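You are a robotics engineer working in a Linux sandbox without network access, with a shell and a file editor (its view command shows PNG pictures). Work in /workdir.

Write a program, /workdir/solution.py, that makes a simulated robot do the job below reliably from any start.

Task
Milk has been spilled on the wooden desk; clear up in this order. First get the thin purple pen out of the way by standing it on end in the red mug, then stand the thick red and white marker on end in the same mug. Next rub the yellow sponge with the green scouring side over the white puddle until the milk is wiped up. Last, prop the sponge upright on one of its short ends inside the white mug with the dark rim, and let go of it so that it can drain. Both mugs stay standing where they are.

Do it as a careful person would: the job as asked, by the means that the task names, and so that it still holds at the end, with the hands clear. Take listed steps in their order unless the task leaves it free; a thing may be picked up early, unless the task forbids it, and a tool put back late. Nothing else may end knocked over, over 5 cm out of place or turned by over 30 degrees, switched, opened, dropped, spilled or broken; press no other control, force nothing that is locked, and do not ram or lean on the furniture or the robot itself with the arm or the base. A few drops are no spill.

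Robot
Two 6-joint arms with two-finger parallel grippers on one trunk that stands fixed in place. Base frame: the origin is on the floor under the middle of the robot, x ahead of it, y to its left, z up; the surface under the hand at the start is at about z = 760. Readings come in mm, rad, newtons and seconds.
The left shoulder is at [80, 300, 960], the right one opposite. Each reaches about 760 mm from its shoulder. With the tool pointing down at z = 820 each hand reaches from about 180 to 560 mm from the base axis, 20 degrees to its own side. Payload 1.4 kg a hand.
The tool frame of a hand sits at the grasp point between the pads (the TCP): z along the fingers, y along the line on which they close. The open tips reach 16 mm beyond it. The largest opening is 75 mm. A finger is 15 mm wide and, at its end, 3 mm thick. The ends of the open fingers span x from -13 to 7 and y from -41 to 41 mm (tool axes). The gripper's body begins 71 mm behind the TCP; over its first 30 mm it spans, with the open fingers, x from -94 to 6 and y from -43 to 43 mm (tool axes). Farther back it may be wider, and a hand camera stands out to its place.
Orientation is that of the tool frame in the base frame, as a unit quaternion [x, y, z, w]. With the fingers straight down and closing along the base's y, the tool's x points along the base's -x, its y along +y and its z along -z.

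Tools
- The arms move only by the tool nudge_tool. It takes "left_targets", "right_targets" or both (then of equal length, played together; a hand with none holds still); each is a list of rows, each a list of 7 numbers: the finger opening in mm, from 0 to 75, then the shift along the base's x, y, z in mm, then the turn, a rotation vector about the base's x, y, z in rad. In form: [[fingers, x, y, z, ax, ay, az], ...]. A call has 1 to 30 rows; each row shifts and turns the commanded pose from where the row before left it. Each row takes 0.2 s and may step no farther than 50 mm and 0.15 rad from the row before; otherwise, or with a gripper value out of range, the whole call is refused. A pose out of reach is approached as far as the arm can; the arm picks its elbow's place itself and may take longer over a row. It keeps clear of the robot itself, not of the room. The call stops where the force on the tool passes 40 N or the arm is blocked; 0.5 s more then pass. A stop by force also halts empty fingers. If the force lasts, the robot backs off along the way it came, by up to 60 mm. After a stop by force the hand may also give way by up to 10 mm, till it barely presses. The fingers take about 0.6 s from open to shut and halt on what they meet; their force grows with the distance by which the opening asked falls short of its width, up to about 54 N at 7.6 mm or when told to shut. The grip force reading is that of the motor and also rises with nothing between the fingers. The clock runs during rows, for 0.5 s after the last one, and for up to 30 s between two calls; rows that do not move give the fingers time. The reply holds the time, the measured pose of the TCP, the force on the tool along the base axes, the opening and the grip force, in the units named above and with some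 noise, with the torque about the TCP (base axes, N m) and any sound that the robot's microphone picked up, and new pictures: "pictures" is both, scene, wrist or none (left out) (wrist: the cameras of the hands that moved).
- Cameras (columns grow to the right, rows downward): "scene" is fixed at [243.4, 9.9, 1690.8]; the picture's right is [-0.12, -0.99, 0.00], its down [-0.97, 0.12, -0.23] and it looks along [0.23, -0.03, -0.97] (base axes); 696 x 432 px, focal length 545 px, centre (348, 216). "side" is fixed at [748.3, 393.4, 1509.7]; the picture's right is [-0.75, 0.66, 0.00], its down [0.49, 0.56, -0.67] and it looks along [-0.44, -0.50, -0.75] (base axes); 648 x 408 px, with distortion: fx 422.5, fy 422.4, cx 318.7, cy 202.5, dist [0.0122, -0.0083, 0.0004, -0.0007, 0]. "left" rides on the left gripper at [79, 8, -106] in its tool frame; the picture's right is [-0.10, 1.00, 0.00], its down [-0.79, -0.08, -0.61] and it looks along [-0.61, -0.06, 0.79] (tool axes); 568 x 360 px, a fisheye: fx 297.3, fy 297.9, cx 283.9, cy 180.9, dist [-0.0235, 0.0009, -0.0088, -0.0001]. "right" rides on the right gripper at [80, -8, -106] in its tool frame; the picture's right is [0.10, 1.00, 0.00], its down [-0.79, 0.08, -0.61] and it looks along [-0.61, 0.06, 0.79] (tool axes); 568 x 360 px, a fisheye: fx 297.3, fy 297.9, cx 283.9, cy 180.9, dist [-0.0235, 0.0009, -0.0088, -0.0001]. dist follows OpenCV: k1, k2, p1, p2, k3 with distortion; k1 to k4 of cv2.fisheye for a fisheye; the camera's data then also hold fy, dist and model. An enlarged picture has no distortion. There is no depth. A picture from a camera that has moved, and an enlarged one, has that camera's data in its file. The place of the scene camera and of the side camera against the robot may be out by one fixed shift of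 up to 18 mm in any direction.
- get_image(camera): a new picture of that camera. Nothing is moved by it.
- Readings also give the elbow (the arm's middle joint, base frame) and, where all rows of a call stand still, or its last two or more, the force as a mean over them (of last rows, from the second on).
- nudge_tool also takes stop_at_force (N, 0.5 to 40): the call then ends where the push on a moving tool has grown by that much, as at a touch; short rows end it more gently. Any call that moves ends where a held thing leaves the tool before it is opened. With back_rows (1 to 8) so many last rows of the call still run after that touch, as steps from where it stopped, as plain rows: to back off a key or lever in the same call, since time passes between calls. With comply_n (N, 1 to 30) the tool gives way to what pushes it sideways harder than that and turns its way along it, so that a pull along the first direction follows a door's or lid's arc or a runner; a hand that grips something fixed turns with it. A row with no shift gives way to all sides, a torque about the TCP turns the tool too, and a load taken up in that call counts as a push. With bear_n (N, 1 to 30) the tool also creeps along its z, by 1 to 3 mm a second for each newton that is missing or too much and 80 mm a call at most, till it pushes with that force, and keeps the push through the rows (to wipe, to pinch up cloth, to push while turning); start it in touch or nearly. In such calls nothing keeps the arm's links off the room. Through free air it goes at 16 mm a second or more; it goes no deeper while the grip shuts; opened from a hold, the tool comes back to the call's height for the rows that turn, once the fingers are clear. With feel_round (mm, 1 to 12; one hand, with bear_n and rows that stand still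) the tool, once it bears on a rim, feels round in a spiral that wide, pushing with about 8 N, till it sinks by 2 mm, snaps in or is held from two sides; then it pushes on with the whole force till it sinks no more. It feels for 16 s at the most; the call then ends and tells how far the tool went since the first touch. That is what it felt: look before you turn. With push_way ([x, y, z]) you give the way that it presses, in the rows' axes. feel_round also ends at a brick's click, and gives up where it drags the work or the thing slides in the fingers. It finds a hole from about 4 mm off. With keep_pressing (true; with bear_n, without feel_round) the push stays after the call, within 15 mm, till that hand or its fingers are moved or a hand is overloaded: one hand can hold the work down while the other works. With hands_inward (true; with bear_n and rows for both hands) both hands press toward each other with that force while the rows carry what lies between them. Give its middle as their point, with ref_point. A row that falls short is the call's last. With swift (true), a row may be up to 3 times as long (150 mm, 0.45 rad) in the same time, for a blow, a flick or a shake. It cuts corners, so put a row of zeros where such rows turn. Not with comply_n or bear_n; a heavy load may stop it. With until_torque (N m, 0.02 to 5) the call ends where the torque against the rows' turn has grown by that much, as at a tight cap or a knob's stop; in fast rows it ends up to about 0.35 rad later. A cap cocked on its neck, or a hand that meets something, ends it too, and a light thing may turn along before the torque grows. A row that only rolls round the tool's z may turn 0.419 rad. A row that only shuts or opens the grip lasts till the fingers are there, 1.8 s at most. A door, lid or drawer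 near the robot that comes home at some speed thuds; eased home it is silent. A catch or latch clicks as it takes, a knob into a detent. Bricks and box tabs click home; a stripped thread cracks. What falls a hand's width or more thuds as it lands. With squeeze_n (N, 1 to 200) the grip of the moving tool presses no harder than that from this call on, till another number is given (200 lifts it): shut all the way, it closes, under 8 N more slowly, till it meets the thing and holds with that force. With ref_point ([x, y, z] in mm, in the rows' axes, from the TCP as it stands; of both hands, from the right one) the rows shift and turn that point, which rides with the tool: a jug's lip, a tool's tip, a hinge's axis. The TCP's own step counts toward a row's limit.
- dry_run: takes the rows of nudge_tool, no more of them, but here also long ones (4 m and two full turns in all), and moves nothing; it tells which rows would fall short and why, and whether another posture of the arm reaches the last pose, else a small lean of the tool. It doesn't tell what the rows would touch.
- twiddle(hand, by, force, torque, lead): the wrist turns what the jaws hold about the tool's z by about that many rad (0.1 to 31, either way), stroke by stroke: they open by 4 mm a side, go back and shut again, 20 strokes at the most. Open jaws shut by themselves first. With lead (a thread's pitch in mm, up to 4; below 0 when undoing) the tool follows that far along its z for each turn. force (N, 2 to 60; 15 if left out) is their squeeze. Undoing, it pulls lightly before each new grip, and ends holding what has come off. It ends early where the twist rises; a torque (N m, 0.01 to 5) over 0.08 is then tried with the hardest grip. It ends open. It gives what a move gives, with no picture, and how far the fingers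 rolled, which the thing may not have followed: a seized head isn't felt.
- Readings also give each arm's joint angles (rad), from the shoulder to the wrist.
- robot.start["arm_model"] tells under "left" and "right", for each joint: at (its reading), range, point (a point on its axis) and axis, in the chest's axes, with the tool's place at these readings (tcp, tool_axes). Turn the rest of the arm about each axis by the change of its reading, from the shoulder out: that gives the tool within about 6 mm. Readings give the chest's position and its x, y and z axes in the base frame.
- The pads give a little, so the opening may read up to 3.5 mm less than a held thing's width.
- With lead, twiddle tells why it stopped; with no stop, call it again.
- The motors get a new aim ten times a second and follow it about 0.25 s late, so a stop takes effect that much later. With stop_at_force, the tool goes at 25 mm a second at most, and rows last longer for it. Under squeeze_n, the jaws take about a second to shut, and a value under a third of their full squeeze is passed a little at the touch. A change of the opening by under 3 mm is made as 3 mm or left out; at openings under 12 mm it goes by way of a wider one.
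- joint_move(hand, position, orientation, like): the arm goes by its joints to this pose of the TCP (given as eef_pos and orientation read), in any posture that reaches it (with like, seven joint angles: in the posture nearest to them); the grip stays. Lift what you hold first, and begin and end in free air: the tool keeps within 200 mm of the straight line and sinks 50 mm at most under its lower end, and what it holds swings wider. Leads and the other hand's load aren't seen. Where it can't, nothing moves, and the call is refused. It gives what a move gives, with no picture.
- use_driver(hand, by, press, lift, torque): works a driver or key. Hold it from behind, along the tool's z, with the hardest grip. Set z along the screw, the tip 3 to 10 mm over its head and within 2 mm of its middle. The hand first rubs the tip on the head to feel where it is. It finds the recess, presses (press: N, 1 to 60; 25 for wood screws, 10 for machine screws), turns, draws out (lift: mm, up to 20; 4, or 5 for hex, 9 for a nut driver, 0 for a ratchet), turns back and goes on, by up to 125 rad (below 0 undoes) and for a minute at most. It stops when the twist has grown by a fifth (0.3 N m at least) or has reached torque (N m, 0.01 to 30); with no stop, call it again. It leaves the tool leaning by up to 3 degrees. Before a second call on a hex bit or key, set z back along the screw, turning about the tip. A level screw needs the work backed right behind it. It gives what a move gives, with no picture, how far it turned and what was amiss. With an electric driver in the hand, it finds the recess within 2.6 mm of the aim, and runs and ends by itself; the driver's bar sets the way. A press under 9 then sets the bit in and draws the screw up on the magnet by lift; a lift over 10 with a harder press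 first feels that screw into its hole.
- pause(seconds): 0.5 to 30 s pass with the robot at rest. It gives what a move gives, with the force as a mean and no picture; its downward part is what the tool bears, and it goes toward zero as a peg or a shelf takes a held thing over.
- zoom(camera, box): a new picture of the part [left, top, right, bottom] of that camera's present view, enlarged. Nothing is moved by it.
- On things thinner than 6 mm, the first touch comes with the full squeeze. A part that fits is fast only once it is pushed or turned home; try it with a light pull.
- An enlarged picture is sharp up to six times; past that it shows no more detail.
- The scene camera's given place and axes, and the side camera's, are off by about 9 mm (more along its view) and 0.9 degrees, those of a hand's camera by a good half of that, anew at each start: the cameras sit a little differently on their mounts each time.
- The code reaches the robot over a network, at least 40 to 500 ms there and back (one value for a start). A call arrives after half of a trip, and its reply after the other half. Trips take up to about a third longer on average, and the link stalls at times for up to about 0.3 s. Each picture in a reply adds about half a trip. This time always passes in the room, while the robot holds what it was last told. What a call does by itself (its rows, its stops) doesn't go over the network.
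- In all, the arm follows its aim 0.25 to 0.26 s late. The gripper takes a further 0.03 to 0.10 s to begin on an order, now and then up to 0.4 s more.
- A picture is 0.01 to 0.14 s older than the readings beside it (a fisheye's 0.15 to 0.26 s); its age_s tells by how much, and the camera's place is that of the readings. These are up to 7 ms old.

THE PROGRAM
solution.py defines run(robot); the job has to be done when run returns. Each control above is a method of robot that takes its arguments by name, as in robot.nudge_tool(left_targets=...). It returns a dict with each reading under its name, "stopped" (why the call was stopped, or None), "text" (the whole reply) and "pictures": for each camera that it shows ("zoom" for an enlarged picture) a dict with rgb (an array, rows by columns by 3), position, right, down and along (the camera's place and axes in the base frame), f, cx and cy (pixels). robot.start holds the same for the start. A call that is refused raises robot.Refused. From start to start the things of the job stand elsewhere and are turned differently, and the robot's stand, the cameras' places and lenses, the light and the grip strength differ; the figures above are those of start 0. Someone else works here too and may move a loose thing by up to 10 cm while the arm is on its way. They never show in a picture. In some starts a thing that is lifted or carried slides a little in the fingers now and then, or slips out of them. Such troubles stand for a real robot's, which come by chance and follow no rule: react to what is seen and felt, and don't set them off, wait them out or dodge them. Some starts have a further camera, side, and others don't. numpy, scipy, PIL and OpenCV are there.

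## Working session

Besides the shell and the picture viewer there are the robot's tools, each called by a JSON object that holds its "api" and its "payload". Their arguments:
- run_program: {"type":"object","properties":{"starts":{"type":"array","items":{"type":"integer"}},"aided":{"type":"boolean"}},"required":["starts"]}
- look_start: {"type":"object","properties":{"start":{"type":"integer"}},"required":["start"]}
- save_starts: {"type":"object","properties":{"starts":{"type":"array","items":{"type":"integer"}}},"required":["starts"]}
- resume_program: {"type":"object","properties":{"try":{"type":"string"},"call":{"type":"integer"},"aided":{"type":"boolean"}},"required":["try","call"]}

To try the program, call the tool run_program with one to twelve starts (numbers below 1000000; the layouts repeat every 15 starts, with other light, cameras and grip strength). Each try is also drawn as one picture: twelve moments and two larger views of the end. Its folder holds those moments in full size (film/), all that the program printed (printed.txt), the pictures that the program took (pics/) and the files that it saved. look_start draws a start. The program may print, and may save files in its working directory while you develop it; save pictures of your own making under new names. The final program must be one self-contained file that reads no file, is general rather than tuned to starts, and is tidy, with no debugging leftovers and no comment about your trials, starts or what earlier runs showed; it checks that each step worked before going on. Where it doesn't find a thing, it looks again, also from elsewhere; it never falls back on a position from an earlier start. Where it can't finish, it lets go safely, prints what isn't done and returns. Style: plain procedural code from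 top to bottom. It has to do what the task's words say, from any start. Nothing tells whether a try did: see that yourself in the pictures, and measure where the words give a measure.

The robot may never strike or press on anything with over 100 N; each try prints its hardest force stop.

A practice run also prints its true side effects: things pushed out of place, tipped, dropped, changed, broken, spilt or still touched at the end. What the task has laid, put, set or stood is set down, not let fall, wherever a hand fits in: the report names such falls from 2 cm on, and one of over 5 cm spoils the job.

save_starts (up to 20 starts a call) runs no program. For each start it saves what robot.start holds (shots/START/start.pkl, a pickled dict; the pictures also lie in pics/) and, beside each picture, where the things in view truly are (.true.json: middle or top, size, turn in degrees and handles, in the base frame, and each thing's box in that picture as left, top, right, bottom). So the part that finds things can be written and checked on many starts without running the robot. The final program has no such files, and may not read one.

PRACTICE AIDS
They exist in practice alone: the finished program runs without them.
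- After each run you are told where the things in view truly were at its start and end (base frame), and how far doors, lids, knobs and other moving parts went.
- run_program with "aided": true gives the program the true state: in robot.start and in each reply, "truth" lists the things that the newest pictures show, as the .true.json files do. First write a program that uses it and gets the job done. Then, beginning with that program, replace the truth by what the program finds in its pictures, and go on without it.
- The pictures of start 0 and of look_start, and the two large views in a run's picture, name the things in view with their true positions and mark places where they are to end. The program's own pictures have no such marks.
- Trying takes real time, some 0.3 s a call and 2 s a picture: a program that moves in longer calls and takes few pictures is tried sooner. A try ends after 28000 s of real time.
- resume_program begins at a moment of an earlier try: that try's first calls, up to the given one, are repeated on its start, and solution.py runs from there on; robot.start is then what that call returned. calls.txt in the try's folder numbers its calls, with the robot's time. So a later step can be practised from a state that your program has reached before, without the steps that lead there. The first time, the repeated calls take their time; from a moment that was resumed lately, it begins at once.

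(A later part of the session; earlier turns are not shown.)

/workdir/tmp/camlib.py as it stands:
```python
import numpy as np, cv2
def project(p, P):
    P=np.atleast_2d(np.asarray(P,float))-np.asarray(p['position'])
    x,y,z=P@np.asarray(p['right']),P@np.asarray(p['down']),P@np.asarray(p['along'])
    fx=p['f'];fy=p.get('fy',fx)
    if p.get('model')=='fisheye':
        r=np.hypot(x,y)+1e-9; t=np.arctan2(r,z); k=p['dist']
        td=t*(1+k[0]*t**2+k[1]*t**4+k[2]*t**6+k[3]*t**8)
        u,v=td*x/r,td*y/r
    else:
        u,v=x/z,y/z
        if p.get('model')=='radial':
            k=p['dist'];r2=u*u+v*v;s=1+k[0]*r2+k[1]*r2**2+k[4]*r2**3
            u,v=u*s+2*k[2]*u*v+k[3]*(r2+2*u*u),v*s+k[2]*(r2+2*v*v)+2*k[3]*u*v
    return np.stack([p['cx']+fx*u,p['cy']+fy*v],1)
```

View /workdir/tmp/m.png

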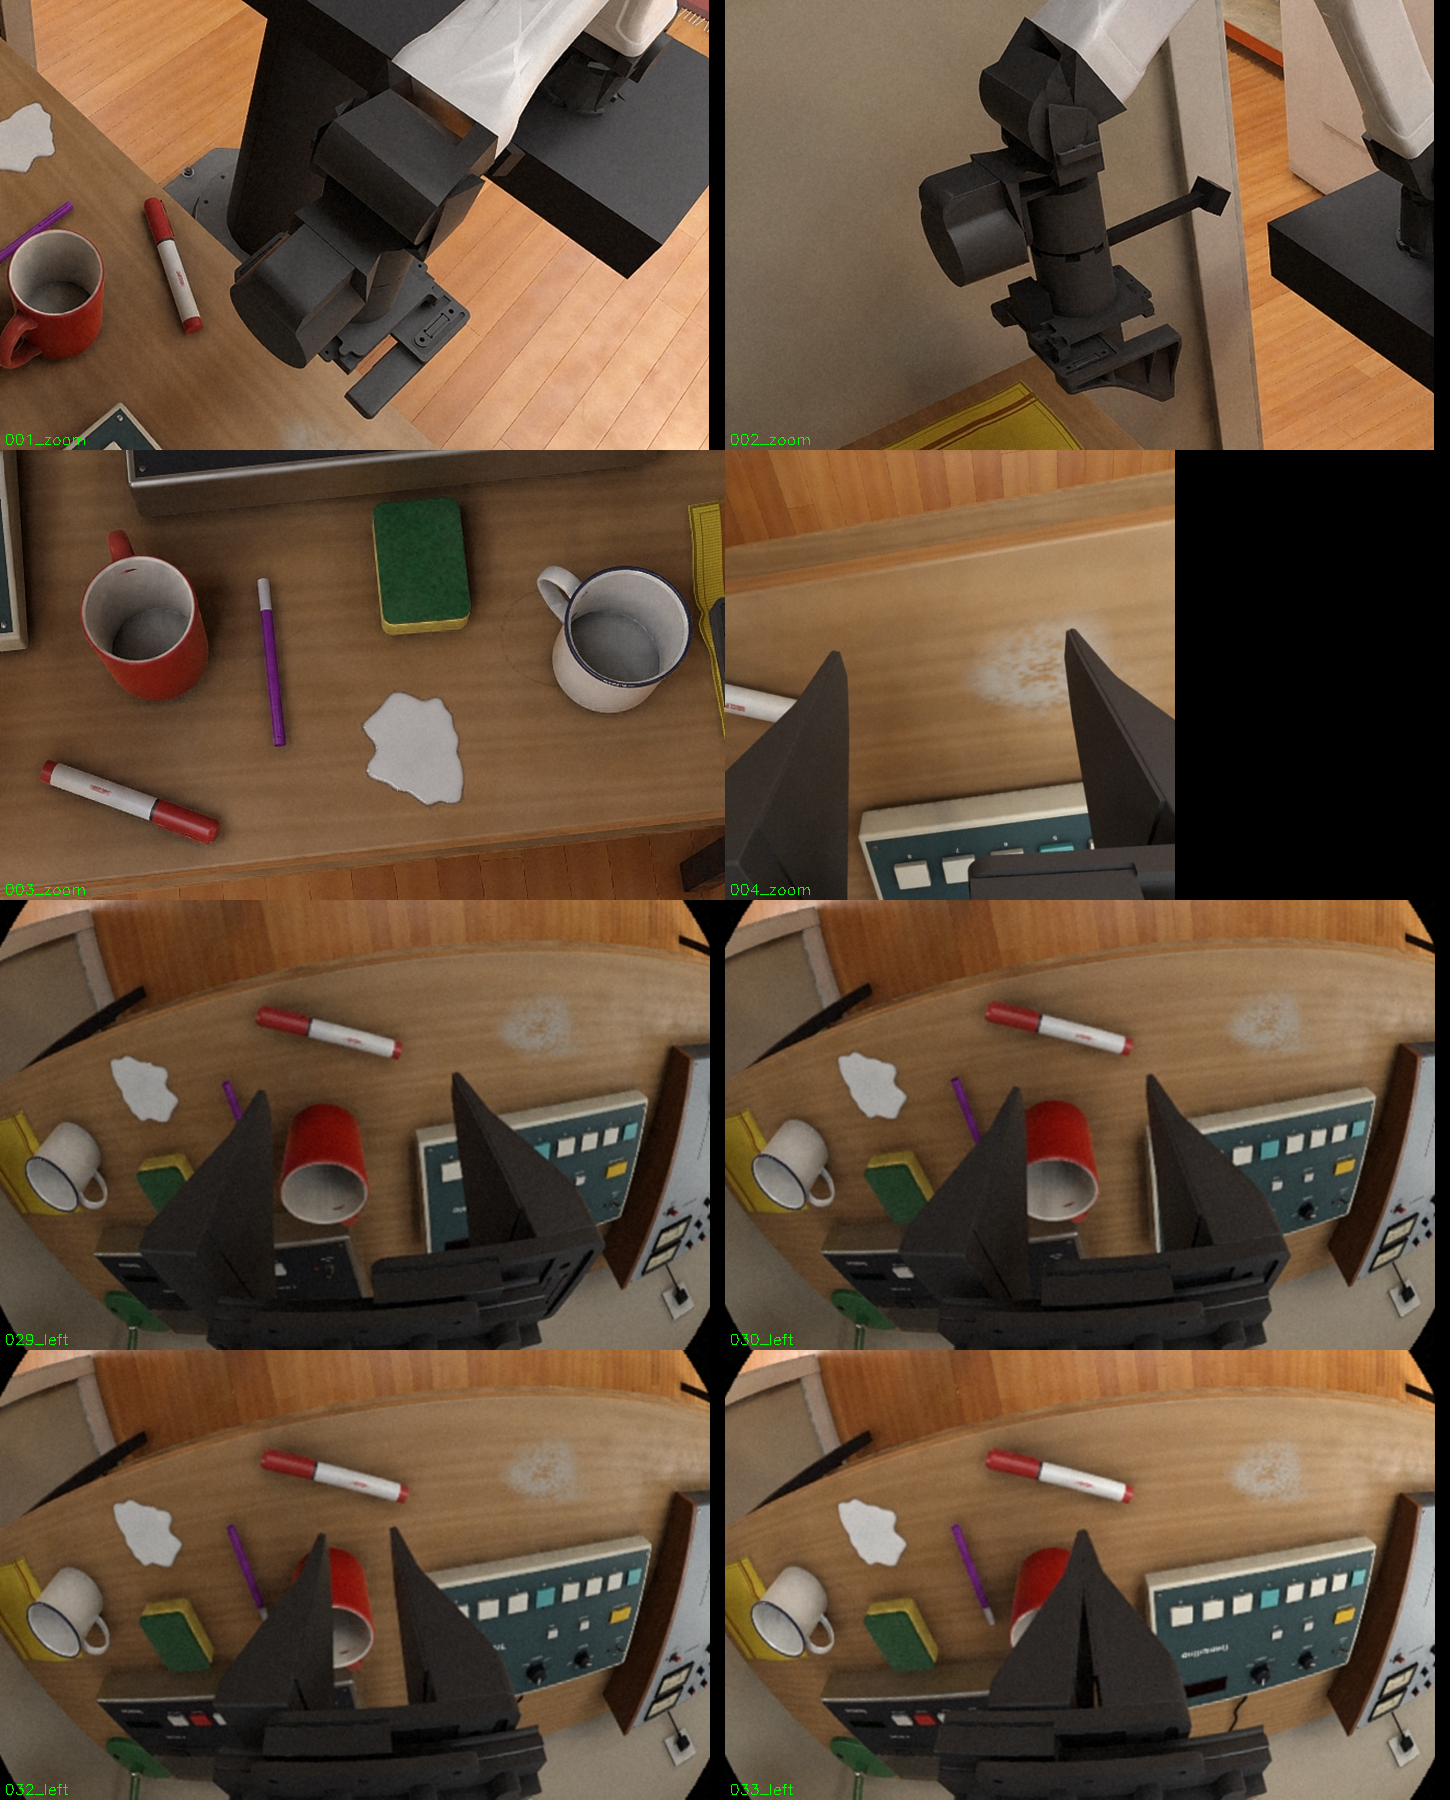

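```bash
cd /workdir; cat > tmp/kin.py <<'E'
import numpy as np
from scipy.spatial.transform import Rotation as Rot
SIDE={'left':1,'right':-1}
LIM=np.array([[-2.58309,3.01942],[-1.53589,2.05949],[0.03491,3.05433],[-1.53589,1.53589],[0.03491,3.10669],[-2.05949,2.05949]])
WR=np.array([44.,0,166.3])
def rot(v): return Rot.from_rotvec(v).as_matrix()
X,Y,Z=np.eye(3)
DOWN=np.diag([-1.,1,-1])
def fk(h,q):
    s=SIDE[h]; R=rot(-s*q[0]*Z); p=np.array([60.,300*s,960])+R@[20,0,0]
    R=R@rot(q[1]*Y); p=p+R@[0,0,264]
    R=R@rot((q[2]-np.pi/2)*Y); p=p+R@[245,0,60]
    R=R@rot((q[3]-np.pi/2)*Y); p=p+R@[0,0,-74]
    R=R@rot(s*(q[4]-np.pi/2)*X)@rot(s*q[5]*Z)@DOWN
    return p+R@WR,R
def ik(h,p,R):
    s=SIDE[h]; w=np.asarray(p)-R@WR-[60,300*s,960]
    yaw=np.arctan2(w[1],w[0]); L=rot(-yaw*Z)@R; z=L[:,2]
    pitch=np.arctan2(-z[2],z[0])
    r=np.hypot(w[0],w[1])-20-74*np.cos(pitch); zz=w[2]+74*np.sin(pitch)
    l2=np.hypot(245,60); c=(r*r+zz*zz-264**2-l2**2)/(2*264*l2)
    if abs(c)>1: return None
    e=np.arccos(c); q2=np.arctan2(r,zz)-np.arctan2(l2*np.sin(e),264+l2*np.cos(e))
    q4=e+np.arctan2(60,245); q5=pitch-(q2+q4-np.pi/2)
    M=rot(-(pitch-np.pi/2)*Y)@L@DOWN
    a=np.arctan2(-M[1,2],M[2,2]); b=np.arctan2(-M[0,1],M[0,0])
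    return np.array([-s*yaw,q2,q4,q5,s*a+np.pi/2,s*b])
def margin(q):
    return -9 if q is None else min((q-LIM[:,0]).min(),(LIM[:,1]-q).min())
def pose(az,lean):
    # tool -x heads to azimuth az; lean>0: fingers point towards az
    return rot(az*Z)@rot(-lean*Y)@DOWN
if __name__=='__main__':
    np.set_printoptions(precision=3,suppress=True)
    for h in SIDE:
        q=np.array([.3,.6,1.2,.9,1.1,.7]); print(ik(h,*fk(h,q)))
    print(fk('left',[0.377, 0.59,1.073, 1.449, 1.581, 0.375])[0], fk('left',[0.045, 0.454, 1.267, 1.41, 1.649, 0.038]))
    def rng(h,p,lean):
        return ''.join('#' if (m:=margin(ik(h,p,pose(np.radians(a),np.radians(lean)))))>.12 else '+' if m>0.03 else '.' for a in range(-180,180,5))
    print(' '*37+''.join(f'{a:<6d}' for a in range(-180,180,30)))
    for name,hs,ps,leans in (('redplace',SIDE,[(562,114,890),(530,20,890),(580,20,890),(505,143,890)],(-35,-45,-60,-75)),
        ('spplace',['right'],[(518,-220,865),(510,-327,865),(583,-219,865),(446,-218,865)],(-45,-60,-75)),
        ('pick',SIDE,[(490,30,775),(430,-60,775)],(0,15,30)),('sppick',['right'],[(570,-89,780),(603,-89,780),(520,-60,780)],(0,15,30))):
        for h in hs:
            for p in ps:
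                for l in leans: print(f'{name:9s}{h:6s}{str(p):17s}{l:4d}',rng(h,np.array(p,float),l))
E
python3 tmp/kin.py
```

```text
[0.3 0.6 1.2 0.9 1.1 0.7]
[0.3 0.6 1.2 0.9 1.1 0.7]
[410.38  145.764 974.994] (array([405.736, 295.768, 979.545]), array([[-1.   ,  0.006,  0.014],
       [ 0.007,  0.997,  0.078],
       [-0.014,  0.078, -0.997]]))
                                     -180  -150  -120  -90   -60   -30   0     30    60    90    120   150   
redplace left  (562, 114, 890)   -35 .......+####.........................................####...............
redplace left  (562, 114, 890)   -45 ........####.........................................####...............
redplace left  (562, 114, 890)   -60 ........+###.........................................###+...............
redplace left  (562, 114, 890)   -75 .........+#..........................................+#+................
redplace left  (530, 20, 890)    -35 .....+###...........................................###.................
redplace left  (530, 20, 890)    -45 ......###..........................................+##+.................
redplace left  (530, 20, 890)    -60 ......+##..........................................###+.................
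redplace left  (530, 20, 890)    -75 .......+#...........................................#...................
redplace left  (580, 20, 890)    -35 ......+................................................+................
redplace left  (580, 20, 890)    -45 ......+#..............................................#.................
redplace left  (580, 20, 890)    -60 .......#.............................................#+.................
redplace left  (580, 20, 890)    -75 ........#............................................+..................
redplace left  (505, 143, 890)   -35 .......+######+...................................+######+..............
redplace left  (505, 143, 890)   -45 .......+######.....................................######+..............
redplace left  (505, 143, 890)   -60 ........#####.......................................#####...............
redplace left  (505, 143, 890)   -75 .........###.........................................###................
redplace right (562, 114, 890)   -35 ........................................................................
redplace right (562, 114, 890)   -45 ........................................................................
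redplace right (562, 114, 890)   -60 ........................................................................
redplace right (562, 114, 890)   -75 ........................................................................
redplace right (530, 20, 890)    -35 ..................+##.............................................#+....
redplace right (530, 20, 890)    -45 ...................##............................................##+....
redplace right (530, 20, 890)    -60 ...................+##...........................................##.....
redplace right (530, 20, 890)    -75 ....................+#...........................................#......
redplace right (580, 20, 890)    -35 ........................................................................
redplace right (580, 20, 890)    -45 ..................+.....................................................
redplace right (580, 20, 890)    -60 ...................+..............................................+.....
redplace right (580, 20, 890)    -75 .................................................................+......
redplace right (505, 143, 890)   -35 ........................................................................
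redplace right (505, 143, 890)   -45 ........................................................................
redplace right (505, 143, 890)   -60 ........................................................................
redplace right (505, 143, 890)   -75 ........................................................................
spplace  right (518, -220, 865)  -45 .............+######+...................................+######+........
spplace  right (518, -220, 865)  -60 ..............#####+.....................................+#####.........
spplace  right (518, -220, 865)  -75 ...............###.........................................###..........
spplace  right (510, -327, 865)  -45 ..........+#######+..................................+#######...........
spplace  right (510, -327, 865)  -60 ...........######.....................................+#####+...........
spplace  right (510, -327, 865)  -75 ............###+........................................###+............
spplace  right (583, -219, 865)  -45 .............+####........................................####+.........
spplace  right (583, -219, 865)  -60 ..............####.........................................###+.........
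spplace  right (583, -219, 865)  -75 ...............##..........................................##...........
spplace  right (446, -218, 865)  -45 .............+#########+..............................+#########+.......
spplace  right (446, -218, 865)  -60 .............+#######...................................+#######........
spplace  right (446, -218, 865)  -75 ..............+####.......................................+####.........
pick     left  (490, 30, 775)      0 ......+############......................############+..................
pick     left  (490, 30, 775)     15 .......+############################################+...................
pick     left  (490, 30, 775)     30 ..........########################################......................
pick     left  (430, -60, 775)     0 ....+#########............................#########+....................
pick     left  (430, -60, 775)    15 .....+############################################+.....................
pick     left  (430, -60, 775)    30 ........+######################################.........................
pick     right (490, 30, 775)      0 ....................+##..........................................##+....
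pick     right (490, 30, 775)     15 ................................########################................
pick     right (490, 30, 775)     30 ............................################################............
pick     right (430, -60, 775)     0 ...................+##############################################+.....
pick     right (430, -60, 775)    15 ....................+############################################+......
pick     right (430, -60, 775)    30 ......................+#########################################+.......
sppick   right (570, -89, 780)     0 ........................................................................
sppick   right (570, -89, 780)    15 ........................................##..............................
sppick   right (570, -89, 780)    30 ..........................##############################................
sppick   right (603, -89, 780)     0 ........................................................................
sppick   right (603, -89, 780)    15 ........................................................................
sppick   right (603, -89, 780)    30 ..............................#####################.....................
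sppick   right (520, -60, 780)     0 ..................+########..............................########+......
sppick   right (520, -60, 780)    15 ...................+############################################+.......
sppick   right (520, -60, 780)    30 .......................######################################...........
```

```bash
cd /workdir; cat > tmp/base.py <<'E'
import pickle,time
S={}
def keep(r):
    S['now']=r; return r
def cur(h):
    r=S['now']; return np.array(r[h+'_eef_pos'],float),Rot.from_quat(r[h+'_orientation']).as_matrix()
def joints(h): return np.delete(S['now'][h+'_joint angles'],2)
def rows_of(path,o):
    return [[float(o),*(b[0]-a[0]).tolist(),*Rot.from_matrix(b[1]@a[1].T).as_rotvec().tolist()] for a,b in zip(path,path[1:])]
def play(robot,h,rows,**kw):
    for i in range(0,len(rows),30):
        k=kw if i+30>=len(rows) else {a:b for a,b in kw.items() if a!='pictures'}
        r=keep(robot.nudge_tool(**{h+'_targets':rows[i:i+30]},**k))
        if r['stopped']: print('STOP',r['stopped']); break
    return r
def jpath(h,q0,q1,step=45,turn=.14):
    n=1
    while True:
        path=[fk(h,q0+(q1-q0)*t) for t in np.linspace(0,1,n+1)]
        rows=np.array(rows_of(path,0))
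        k=max(np.linalg.norm(rows[:,1:4],axis=1).max()/step,np.linalg.norm(rows[:,4:],axis=1).max()/turn)
        if k<=1: return path
        n=max(n+1,int(n*k))
def go(robot,h,p,R,o,**kw):
    q=ik(h,p,R); assert margin(q)>0,(p,q)
    r=play(robot,h,rows_of(jpath(h,joints(h),q),o),**kw); show('go',h,p,R); return r
def line(robot,h,p,R,o,step=45,turn=.14,**kw):
    p0,R0=cur(h); w=Rot.from_matrix(R@R0.T).as_rotvec(); d=np.array(p)-p0
    n=max(1,int(np.ceil(max(np.linalg.norm(d)/step,np.linalg.norm(w)/turn))))
    r=play(robot,h,[[float(o),*(d/n).tolist(),*(w/n).tolist()]]*n,**kw); show('line',h,p,R); return r
def show(tag,h,p=None,R=None):
    r=S['now'];p0,R0=cur(h)
    e='' if p is None else f"err {np.round(p0-p,1)} {np.round(np.degrees(Rot.from_matrix(R0@R.T).as_rotvec()),1)}"
    print(tag,h,r['time'],r['stopped'],p0,e,'F',r[h+'_contact_force'],'o',r[h+'_opening'],r[h+'_grip_force'],'q',np.round(joints(h),2))
LOG=[]
def log(tag,r):
    LOG.append((tag,r)); pickle.dump(LOG,open('log.pkl','wb'))
def zoom_at(robot,cam,P,half,tag):
    c=robot.start['pictures'][cam] if cam in('scene','side') else None
    u,v=project(c,P)[0]; H,W=c['rgb'].shape[:2]; k=half*c['f']/np.linalg.norm(P-c['position'])
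    box=[int(max(0,u-k*1.3)),int(max(0,v-k)),int(min(W,u+k*1.3)),int(min(H,v+k))]
    r=robot.zoom(camera=cam,box=box); log(tag,{**S['now'],'pictures':r['pictures']}); return r
E
cat tmp/kin.py | sed '/^if __name__/,$d' > tmp/head.py; sed 1d tmp/camlib.py >> tmp/head.py; cat tmp/base.py >> tmp/head.py
cat tmp/head.py > solution.py; cat >> solution.py <<'E'
def run(robot):
    keep(robot.start); h='left'
    p,R=cur(h); line(robot,h,p+[0,0,60],R,75)
    cam=robot.start['pictures']['scene']['position']
    P=np.array([430.,30,1150]); y=cam-P; y/=np.linalg.norm(y)
    z=np.array([.75,-.6,0]); z-=y*(z@y); z/=np.linalg.norm(z)
    R=np.stack([np.cross(y,z),y,z],1)
    go(robot,h,P,R,0)
    zoom_at(robot,'scene',P+R@[-20,0,-90],150,'xz_all'); zoom_at(robot,'scene',P+R@[-20,0,-30],65,'xz')
    P=np.array([460.,10,1150]); x=P-cam; x/=np.linalg.norm(x)
    z=np.array([.75,-.6,0]); z-=x*(z@x); z/=np.linalg.norm(z)
    R=np.stack([x,np.cross(z,x),z],1)
    go(robot,h,P,R,75)
    zoom_at(robot,'scene',P+R@[0,0,-60],110,'yz75')
    play(robot,h,[[20,0,0,0,0,0,0]])
    zoom_at(robot,'scene',P+R@[0,0,-60],110,'yz20')
E
python3 - <<'E'
import sys; sys.path.insert(0,'tmp')
from kin import *
cam=np.array([243.4, 9.9, 1690.8])
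P=np.array([430.,30,1150]); y=cam-P; y/=np.linalg.norm(y)
z=np.array([.75,-.6,0]); z-=y*(z@y); z/=np.linalg.norm(z)
print(ik('left',P,np.stack([np.cross(y,z),y,z],1)))
P=np.array([460.,10,1150]); x=P-cam; x/=np.linalg.norm(x)
z=np.array([.75,-.6,0]); z-=x*(z@x); z/=np.linalg.norm(z)
print(ik('left',P,np.stack([x,np.cross(z,x),z],1)))
E
```

```text
[ 0.71949032 -0.02517112  2.41818843 -1.0501527   1.55909871 -1.81444258]
[ 5.97402414e-01  1.87411894e-03  2.22117631e+00 -9.40748533e-01
  1.42608521e+00 -2.13100814e-01]
```

{"api": "run_program", "payload": {"starts": [0]}}

```text
start 0: the program ran to its end; ended at 11 s after 8 calls; force stops 0; side effects: sponge was laid on the spill, not wiped over it; picture: runs/003_start0/film.png
truly, at the start (base frame, mm): pen middle [545.0, 30.0, 765.0], turned 0.0 degrees; mug middle [579.0, 118.0, 807.0], turned 12.0 degrees; marker pen middle [448.0, 143.0, 769.0], turned -116.0 degrees; sponge middle [603.0, -89.0, 776.0]; enamel mug middle [529.0, -210.0, 800.0], turned 41.0 degrees; dust cloth middle [537.0, -396.0, 761.0], its own corners [[433.0, -496.0, 761.0], [631.0, -500.0, 762.0], [635.0, -302.0, 762.0], [441.0, -297.0, 762.0]], 100% lying open; step six button middle [613.0, 316.0, 800.0], slid to -0.0 (shut 0.0, open 3.0); step seven button middle [613.0, 280.0, 800.0], slid to -0.0 (shut 0.0, open 3.0); step five button middle [613.0, 352.0, 800.0], slid to -0.0 (shut 0.0, open 3.0); step eight button middle [613.0, 244.0, 800.0], slid to -0.0 (shut 0.0, open 3.0); step four button middle [613.0, 388.0, 800.0], slid to -0.0 (shut 0.0, open 3.0); step three button middle [613.0, 424.0, 800.0], slid to -0.0 (shut 0.0, open 3.0); step two button middle [613.0, 460.0, 800.0], slid to -0.0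 (shut 0.0, open 3.0); tap tempo button middle [669.0, 370.0, 808.0], slid to -0.0 (shut 0.0, open 3.0); pattern clear button middle [669.0, 420.0, 808.0], slid to -0.0 (shut 0.0, open 3.0); drum machine middle [675.0, 370.0, 790.0], turned -90.0 degrees
truly, at the end (base frame, mm): pen middle [545.0, 30.0, 765.0], turned 0.0 degrees; mug middle [579.0, 118.0, 807.0], turned 12.0 degrees; marker pen middle [448.0, 143.0, 769.0], turned -116.0 degrees; sponge middle [603.0, -89.0, 776.0]; enamel mug middle [529.0, -210.0, 800.0], turned 41.0 degrees; dust cloth middle [537.0, -396.0, 761.0], its own corners [[433.0, -496.0, 761.0], [631.0, -500.0, 762.0], [635.0, -302.0, 762.0], [441.0, -297.0, 762.0]], 100% lying open; cassette copy button middle [715.0, -137.0, 824.0], slid to -0.0 (shut 0.0, open 3.0); cassette record button middle [715.0, -99.0, 824.0], slid to -0.0 (shut 0.0, open 3.0); cassette rewind button middle [715.0, 15.0, 824.0], slid to -0.0 (shut 0.0, open 3.0); cassette play button middle [715.0, -23.0, 824.0], slid to -0.0 (shut 0.0, open 3.0); cassette deck switch middle [721.0, 85.0, 833.0], turned to 0.0 degrees (shut 0.0, open 36.0); cassette stop button middle [715.0, -61.0, 824.0], slid to -0.0 (shut 0.0, open 3.0); step eight button middle [613.0, 244.0, 800.0], slid to -0.0 (shut 0.0, open 3.0); step seven button middle [613.0, 280.0, 800.0], slid to -0.0 (shut 0.0, open 3.0)
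truly, parts that move: step six button slides from 0 (shut) to 3 (open) mm: -0 at the start, -0 to -0 on the way, -0 at the end; step seven button slides from 0 (shut) to 3 (open) mm: -0 at the start, -0 to -0 on the way, -0 at the end; step five button slides from 0 (shut) to 3 (open) mm: -0 at the start, -0 to -0 on the way, -0 at the end; step eight button slides from 0 (shut) to 3 (open) mm: -0 at the start, -0 to -0 on the way, -0 at the end; step four button slides from 0 (shut) to 3 (open) mm: -0 at the start, -0 to -0 on the way, -0 at the end; step three button slides from 0 (shut) to 3 (open) mm: -0 at the start, -0 to -0 on the way, -0 at the end; step two button slides from 0 (shut) to 3 (open) mm: -0 at the start, -0 to -0 on the way, -0 at the end; tap tempo button slides from 0 (shut) to 3 (open) mm: -0 at the start, -0 to -0 on the way, -0 at the end
line left 1.0 None [396.  302.9 939.6] err [-2.1  0.  -5.2] [0.  0.7 0. ] F [-0.6, 0.8, -4.0] o 75.1 0.2 q [-0.    0.43  1.46  1.26  1.58 -0.  ]
go left 6.2 None [ 434.2   29.4 1151.1] err [ 4.2 -0.6  1.1] [ 0.6  1.1 -0.4] F [3.7, -2.1, -0.9] o 0.0 37.1 q [ 0.71 -0.03  2.4  -1.    1.55 -1.81]
go left 9.7 None [ 454.3   12.4 1154.8] err [-5.7  2.4  4.8] [-0.2 -0.6  1.3] F [-3.3, 1.5, -2.8] o 74.8 0.0 q [ 0.61 -0.02  2.24 -0.94  1.46 -0.23]
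```

```bash
cd /workdir; ls runs/003_start0 . ; cat > tmp/grid.py <<'E'
import pickle,sys,numpy as np,cv2
sys.path.insert(0,'tmp')
from camlib import *
from scipy.spatial.transform import Rotation as Rot
L=pickle.load(open('runs/003_start0/log.pkl','rb'))
out=[]
for tag,r in L:
    c=r['pictures']['zoom'];p=np.array(r['left_eef_pos']);R=Rot.from_quat(r['left_orientation']).as_matrix()
    im=np.clip((c['rgb'][:,:,::-1]/255.)**.55*255,0,255).astype(np.uint8)
    k=850/im.shape[1];im=cv2.resize(im,None,fx=k,fy=k,interpolation=cv2.INTER_CUBIC)
    st=10 if tag=='xz' else 20
    for a in range(-120,121,st):
        for z in range(-240,41,st):
            t=[a,0,z] if tag.startswith('xz') else [-3,a,z]
            u=project(c,p+R@t)[0]*k
            cv2.circle(im,(int(u[0]),int(u[1])),3 if a==0 and z==0 else 1,(0,0,255) if a==0 or z==0 else (0,255,0),-1)
    print(im.shape); out.append(cv2.resize(im,(850,660)))
cv2.imwrite('tmp/m.png',np.vstack([np.hstack(out[:2]),np.hstack(out[2:])]))
E
python3 tmp/grid.py
```

```text
.:
pics
runs
shots
solution.py
start0
tmp

runs/003_start0:
calls.txt
film
film.png
log.pkl
pics
printed.txt
solution.py
(528, 850, 3)
(528, 850, 3)
(528, 850, 3)
(528, 850, 3)
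```

View /workdir/tmp/m.png

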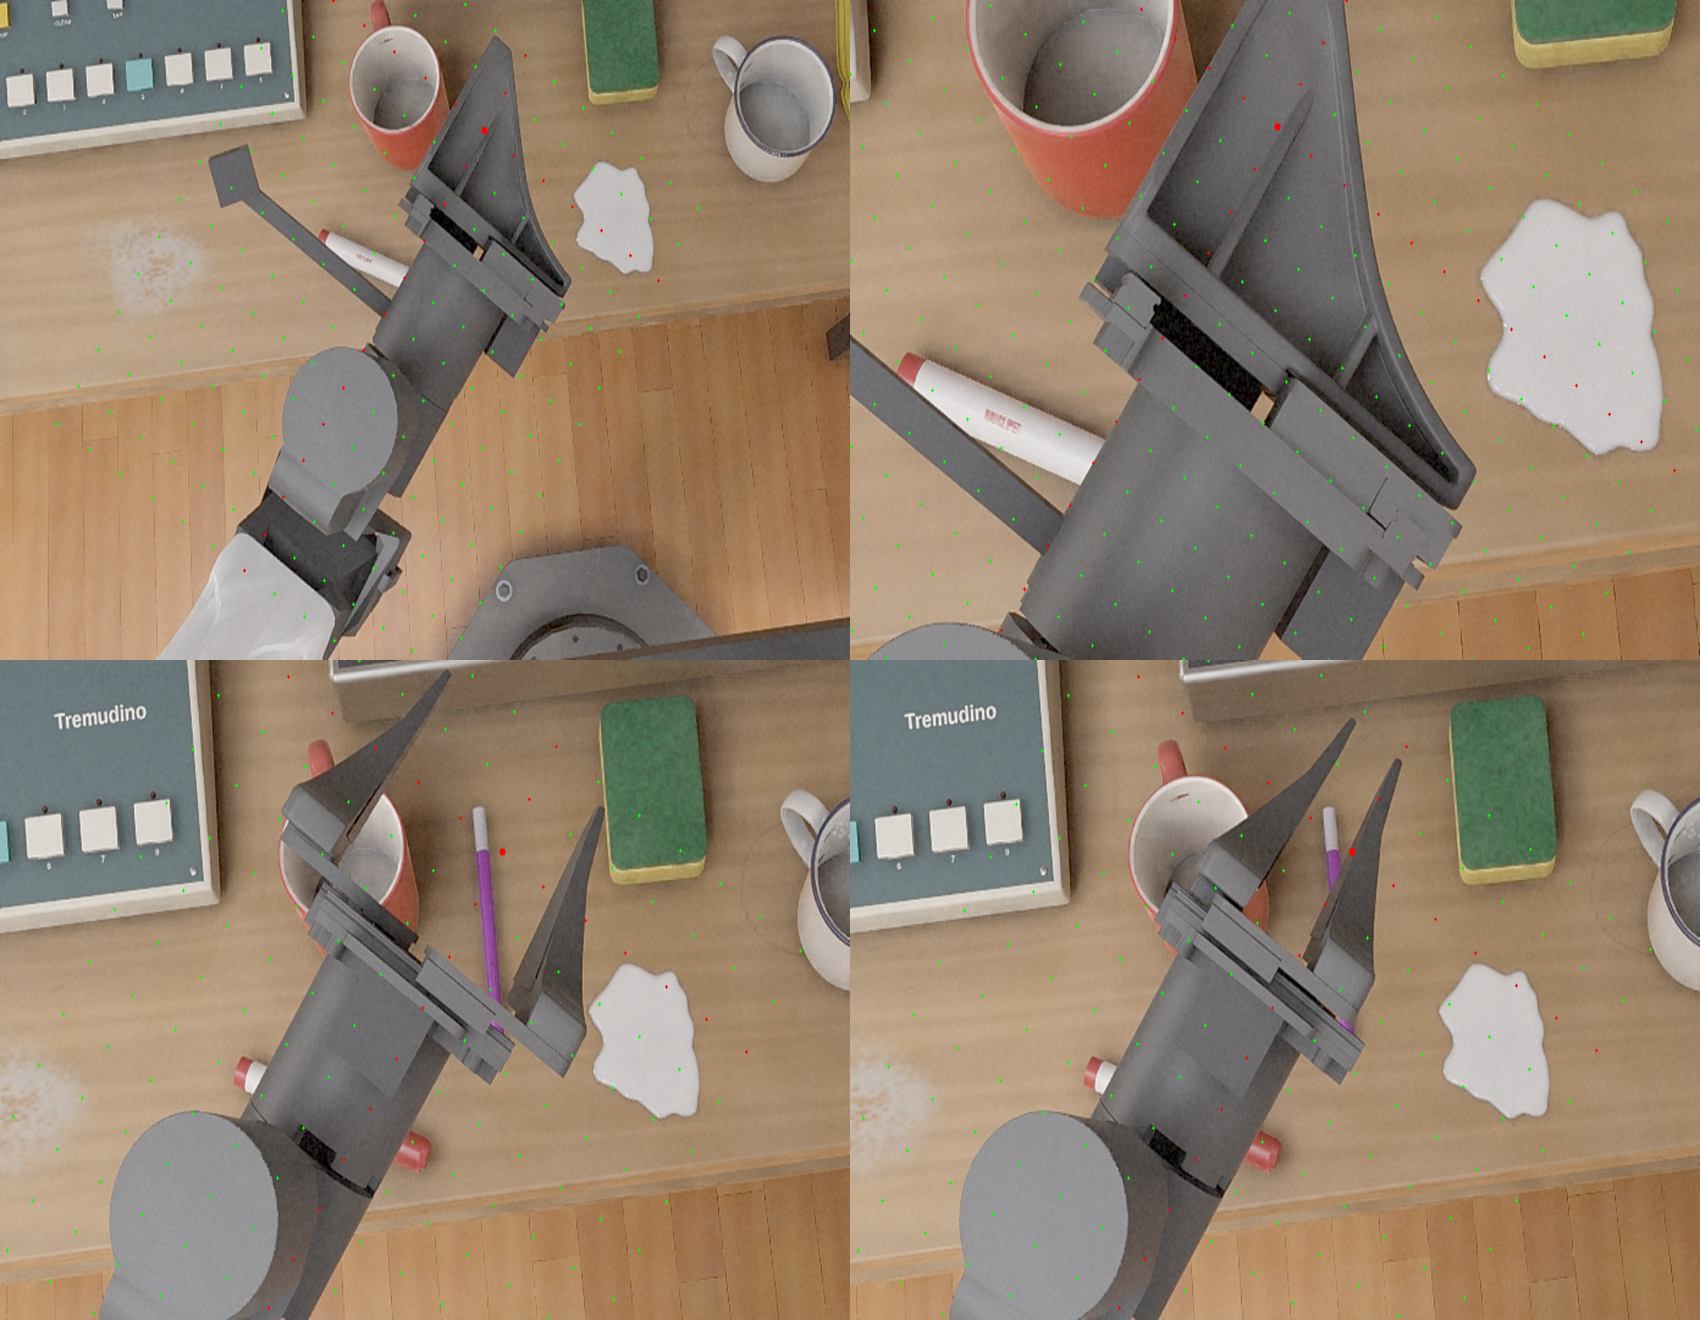

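```bash
cd /workdir; cat > tmp/grid.py <<'E'
import pickle,sys,numpy as np,cv2
sys.path.insert(0,'tmp')
from camlib import *
from scipy.spatial.transform import Rotation as Rot
L=pickle.load(open('runs/003_start0/log.pkl','rb'))
out=[]
for tag,r in (L[0],L[2]):
    c=r['pictures']['zoom'];p=np.array(r['left_eef_pos'])+[26,2,0];R=Rot.from_quat(r['left_orientation']).as_matrix()
    im=np.clip((c['rgb'][:,:,::-1]/255.)**.55*255,0,255).astype(np.uint8)
    k=3.5
    A,Zz=np.meshgrid(np.arange(-120,120,1/k),np.arange(40,-220,-1/k))
    T=np.stack([A,0*A,Zz],-1) if tag.startswith('xz') else np.stack([0*A-20,A,Zz],-1)
    u=project(c,p+T.reshape(-1,3)@R.T).reshape(*A.shape,2).astype(np.float32)
    o=cv2.remap(im,u[...,0],u[...,1],cv2.INTER_CUBIC)
    for a in range(-120,121,20):
        x=int((a+120)*k);cv2.line(o,(x,0),(x,2000),(0,0,255) if a==0 else (0,200,0),1);cv2.putText(o,str(a),(x,12),0,.45,(255,0,0),1)
    for z in range(-220,41,20):
        y=int((40-z)*k);cv2.line(o,(0,y),(2000,y),(0,0,255) if z==0 else (0,200,0),1);cv2.putText(o,str(z),(0,y),0,.45,(255,0,0),1)
    out.append(o)
cv2.imwrite('tmp/m.png',np.hstack(out))
E
python3 tmp/grid.py
```

```text
(no output)
```

View /workdir/tmp/m.png

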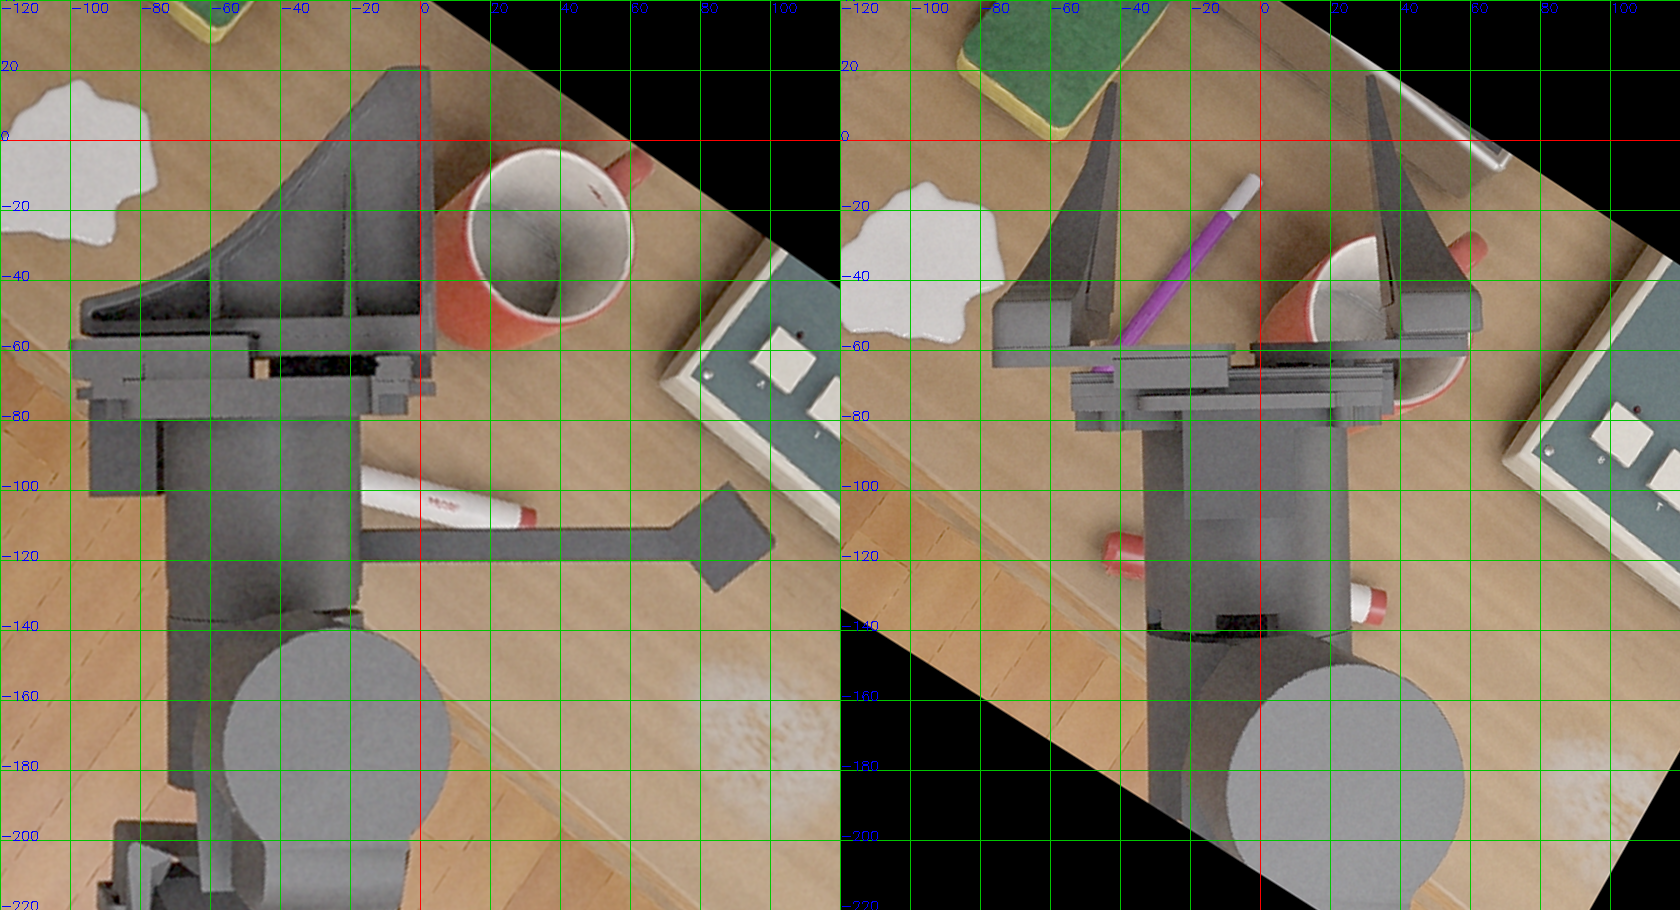

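```bash
cd /workdir; cat > tmp/exp1.py <<'E'
def truth(r,name):
    t=r.get('truth'); t=t['things'] if isinstance(t,dict) and 'things' in t else t
    for th in t or []:
        if th['name']==name: S[name]=th
    return S.get(name)
def upd(r):
    for n in ('pen','marker pen','mug','enamel mug','sponge'): truth(r,n)
def snap(robot,h,tag):
    r=robot.get_image(camera=h); log(tag,{**S['now'],**r}); upd(r); return r
def park(robot):
    ps={h:jpath(h,joints(h),ik(h,np.array([290.,SIDE[h]*350,960]),pose(SIDE[h]*.2,0))) for h in SIDE}
    n=max(len(v) for v in ps.values()); kw={}
    for h in SIDE:
        rows=rows_of(ps[h],75); kw[h+'_targets']=rows+[[75,0,0,0,0,0,0]]*(n-1-len(rows))
    keep(robot.nudge_tool(**kw)); show('park','left'); show('park','right')
def axis_of(th):
    a=np.radians(th['yaw']); return np.array(th['centre'])-(th['size'][0]-th['size'][1])/2*np.array([np.cos(a),np.sin(a),0])
def rod(robot,name,offset):
    h='left'; th=S[name]; L=th['size'][0]; lam=np.radians(35); best=None
    for az in (np.radians(th['yaw']),np.radians(th['yaw'])+np.pi):
        d=np.array([np.cos(az),np.sin(az),0]); tip=np.array(th['centre'])-d*(L/2-16); tip[2]=760
        R=pose(az,lam); p=tip-R@[6,0,16]; m=margin(ik(h,p,R))+.1*d[0]
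        if best is None or m>best[0]: best=(m,p,R,d)
    m,p,R,d=best; print('pick',m,p,d)
    go(robot,h,p+[0,0,130],R,75); snap(robot,h,name+' high')
    line(robot,h,p+[0,0,60],R,45); snap(robot,h,name+' mid')
    line(robot,h,p+[0,0,22],R,45); snap(robot,h,name+' low')
    if name=='pen':
        for i in range(8):
            play(robot,h,[[45,0,0,-4,0,0,0]]); show('down',h,p,R)
        play(robot,h,[[45,0,0,4,0,0,0]]); show('up',h,p,R)
    else:
        r=play(robot,h,[[45,0,0,0,0,0,0]]*12,bear_n=4,push_way=[0,0,-1]); show('bear',h,p,R); print(r['text'])
    snap(robot,h,name+' touch')
    play(robot,h,[[0,0,0,0,0,0,0]],squeeze_n=25); show('shut',h,p,R); snap(robot,h,name+' shut')
    line(robot,h,p+[0,0,130],R,0,step=30); snap(robot,h,name+' lifted'); print(S[name])
    dt=R.T@d; bottom=R.T@(np.array(th['centre'])+d*L/2-p); print('in hand',dt,bottom)
    c=axis_of(S['mug']); c[2]=770; best=None
    for az in np.radians(np.arange(-180,180,5)):
      for tilt in (0,5,10):
        Rp=pose(az,lam-np.pi/2+np.radians(tilt)); o=offset*Rp[:,1]
        m=min(margin(ik(h,c+o-Rp@bottom+[0,0,dz],Rp)) for dz in (0,60,125))-tilt*.005
        if best is None or m>best[0]: best=(m,Rp,c+o-Rp@bottom,np.degrees(az),tilt)
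    m,Rp,pp,az,tilt=best; print('place',m,pp,az,tilt)
    line(robot,h,p+[0,0,200],R,0)
    go(robot,h,pp+[0,0,125],Rp,0); line(robot,h,pp+[0,0,110],Rp,0); snap(robot,h,name+' over'); print(S[name])
    zoom_at(robot,'scene',c+[0,0,120],130,name+' over scene')
    if 'side' in robot.start['pictures']: zoom_at(robot,'side',c+[0,0,120],130,name+' over side')
    line(robot,h,pp+[0,0,60],Rp,0,step=15); snap(robot,h,name+' in'); print(S[name])
    line(robot,h,pp+[0,0,2],Rp,0,step=10); snap(robot,h,name+' down'); print(S[name])
    play(robot,h,[[45,0,0,0,0,0,0]]*2); snap(robot,h,name+' open'); print(S[name])
    line(robot,h,pp+[0,0,70],Rp,75,step=20); snap(robot,h,name+' left'); print(S[name])
    line(robot,h,pp+[0,0,125],Rp,75)
def run(robot):
    keep(robot.start); print(type(robot.start['truth'])); upd(robot.start); log('start',robot.start)
    park(robot); r=snap(robot,'scene','scene')
    zoom_at(robot,'scene',np.array([520.,-20,780]),240,'scene zoom')
    rod(robot,'pen',0)
    rod(robot,'marker pen',15)
    park(robot); zoom_at(robot,'scene',np.array([520.,-20,780]),240,'scene zoom end')
E
cat tmp/head.py tmp/exp1.py > solution.py
```

```text
(no output)
```

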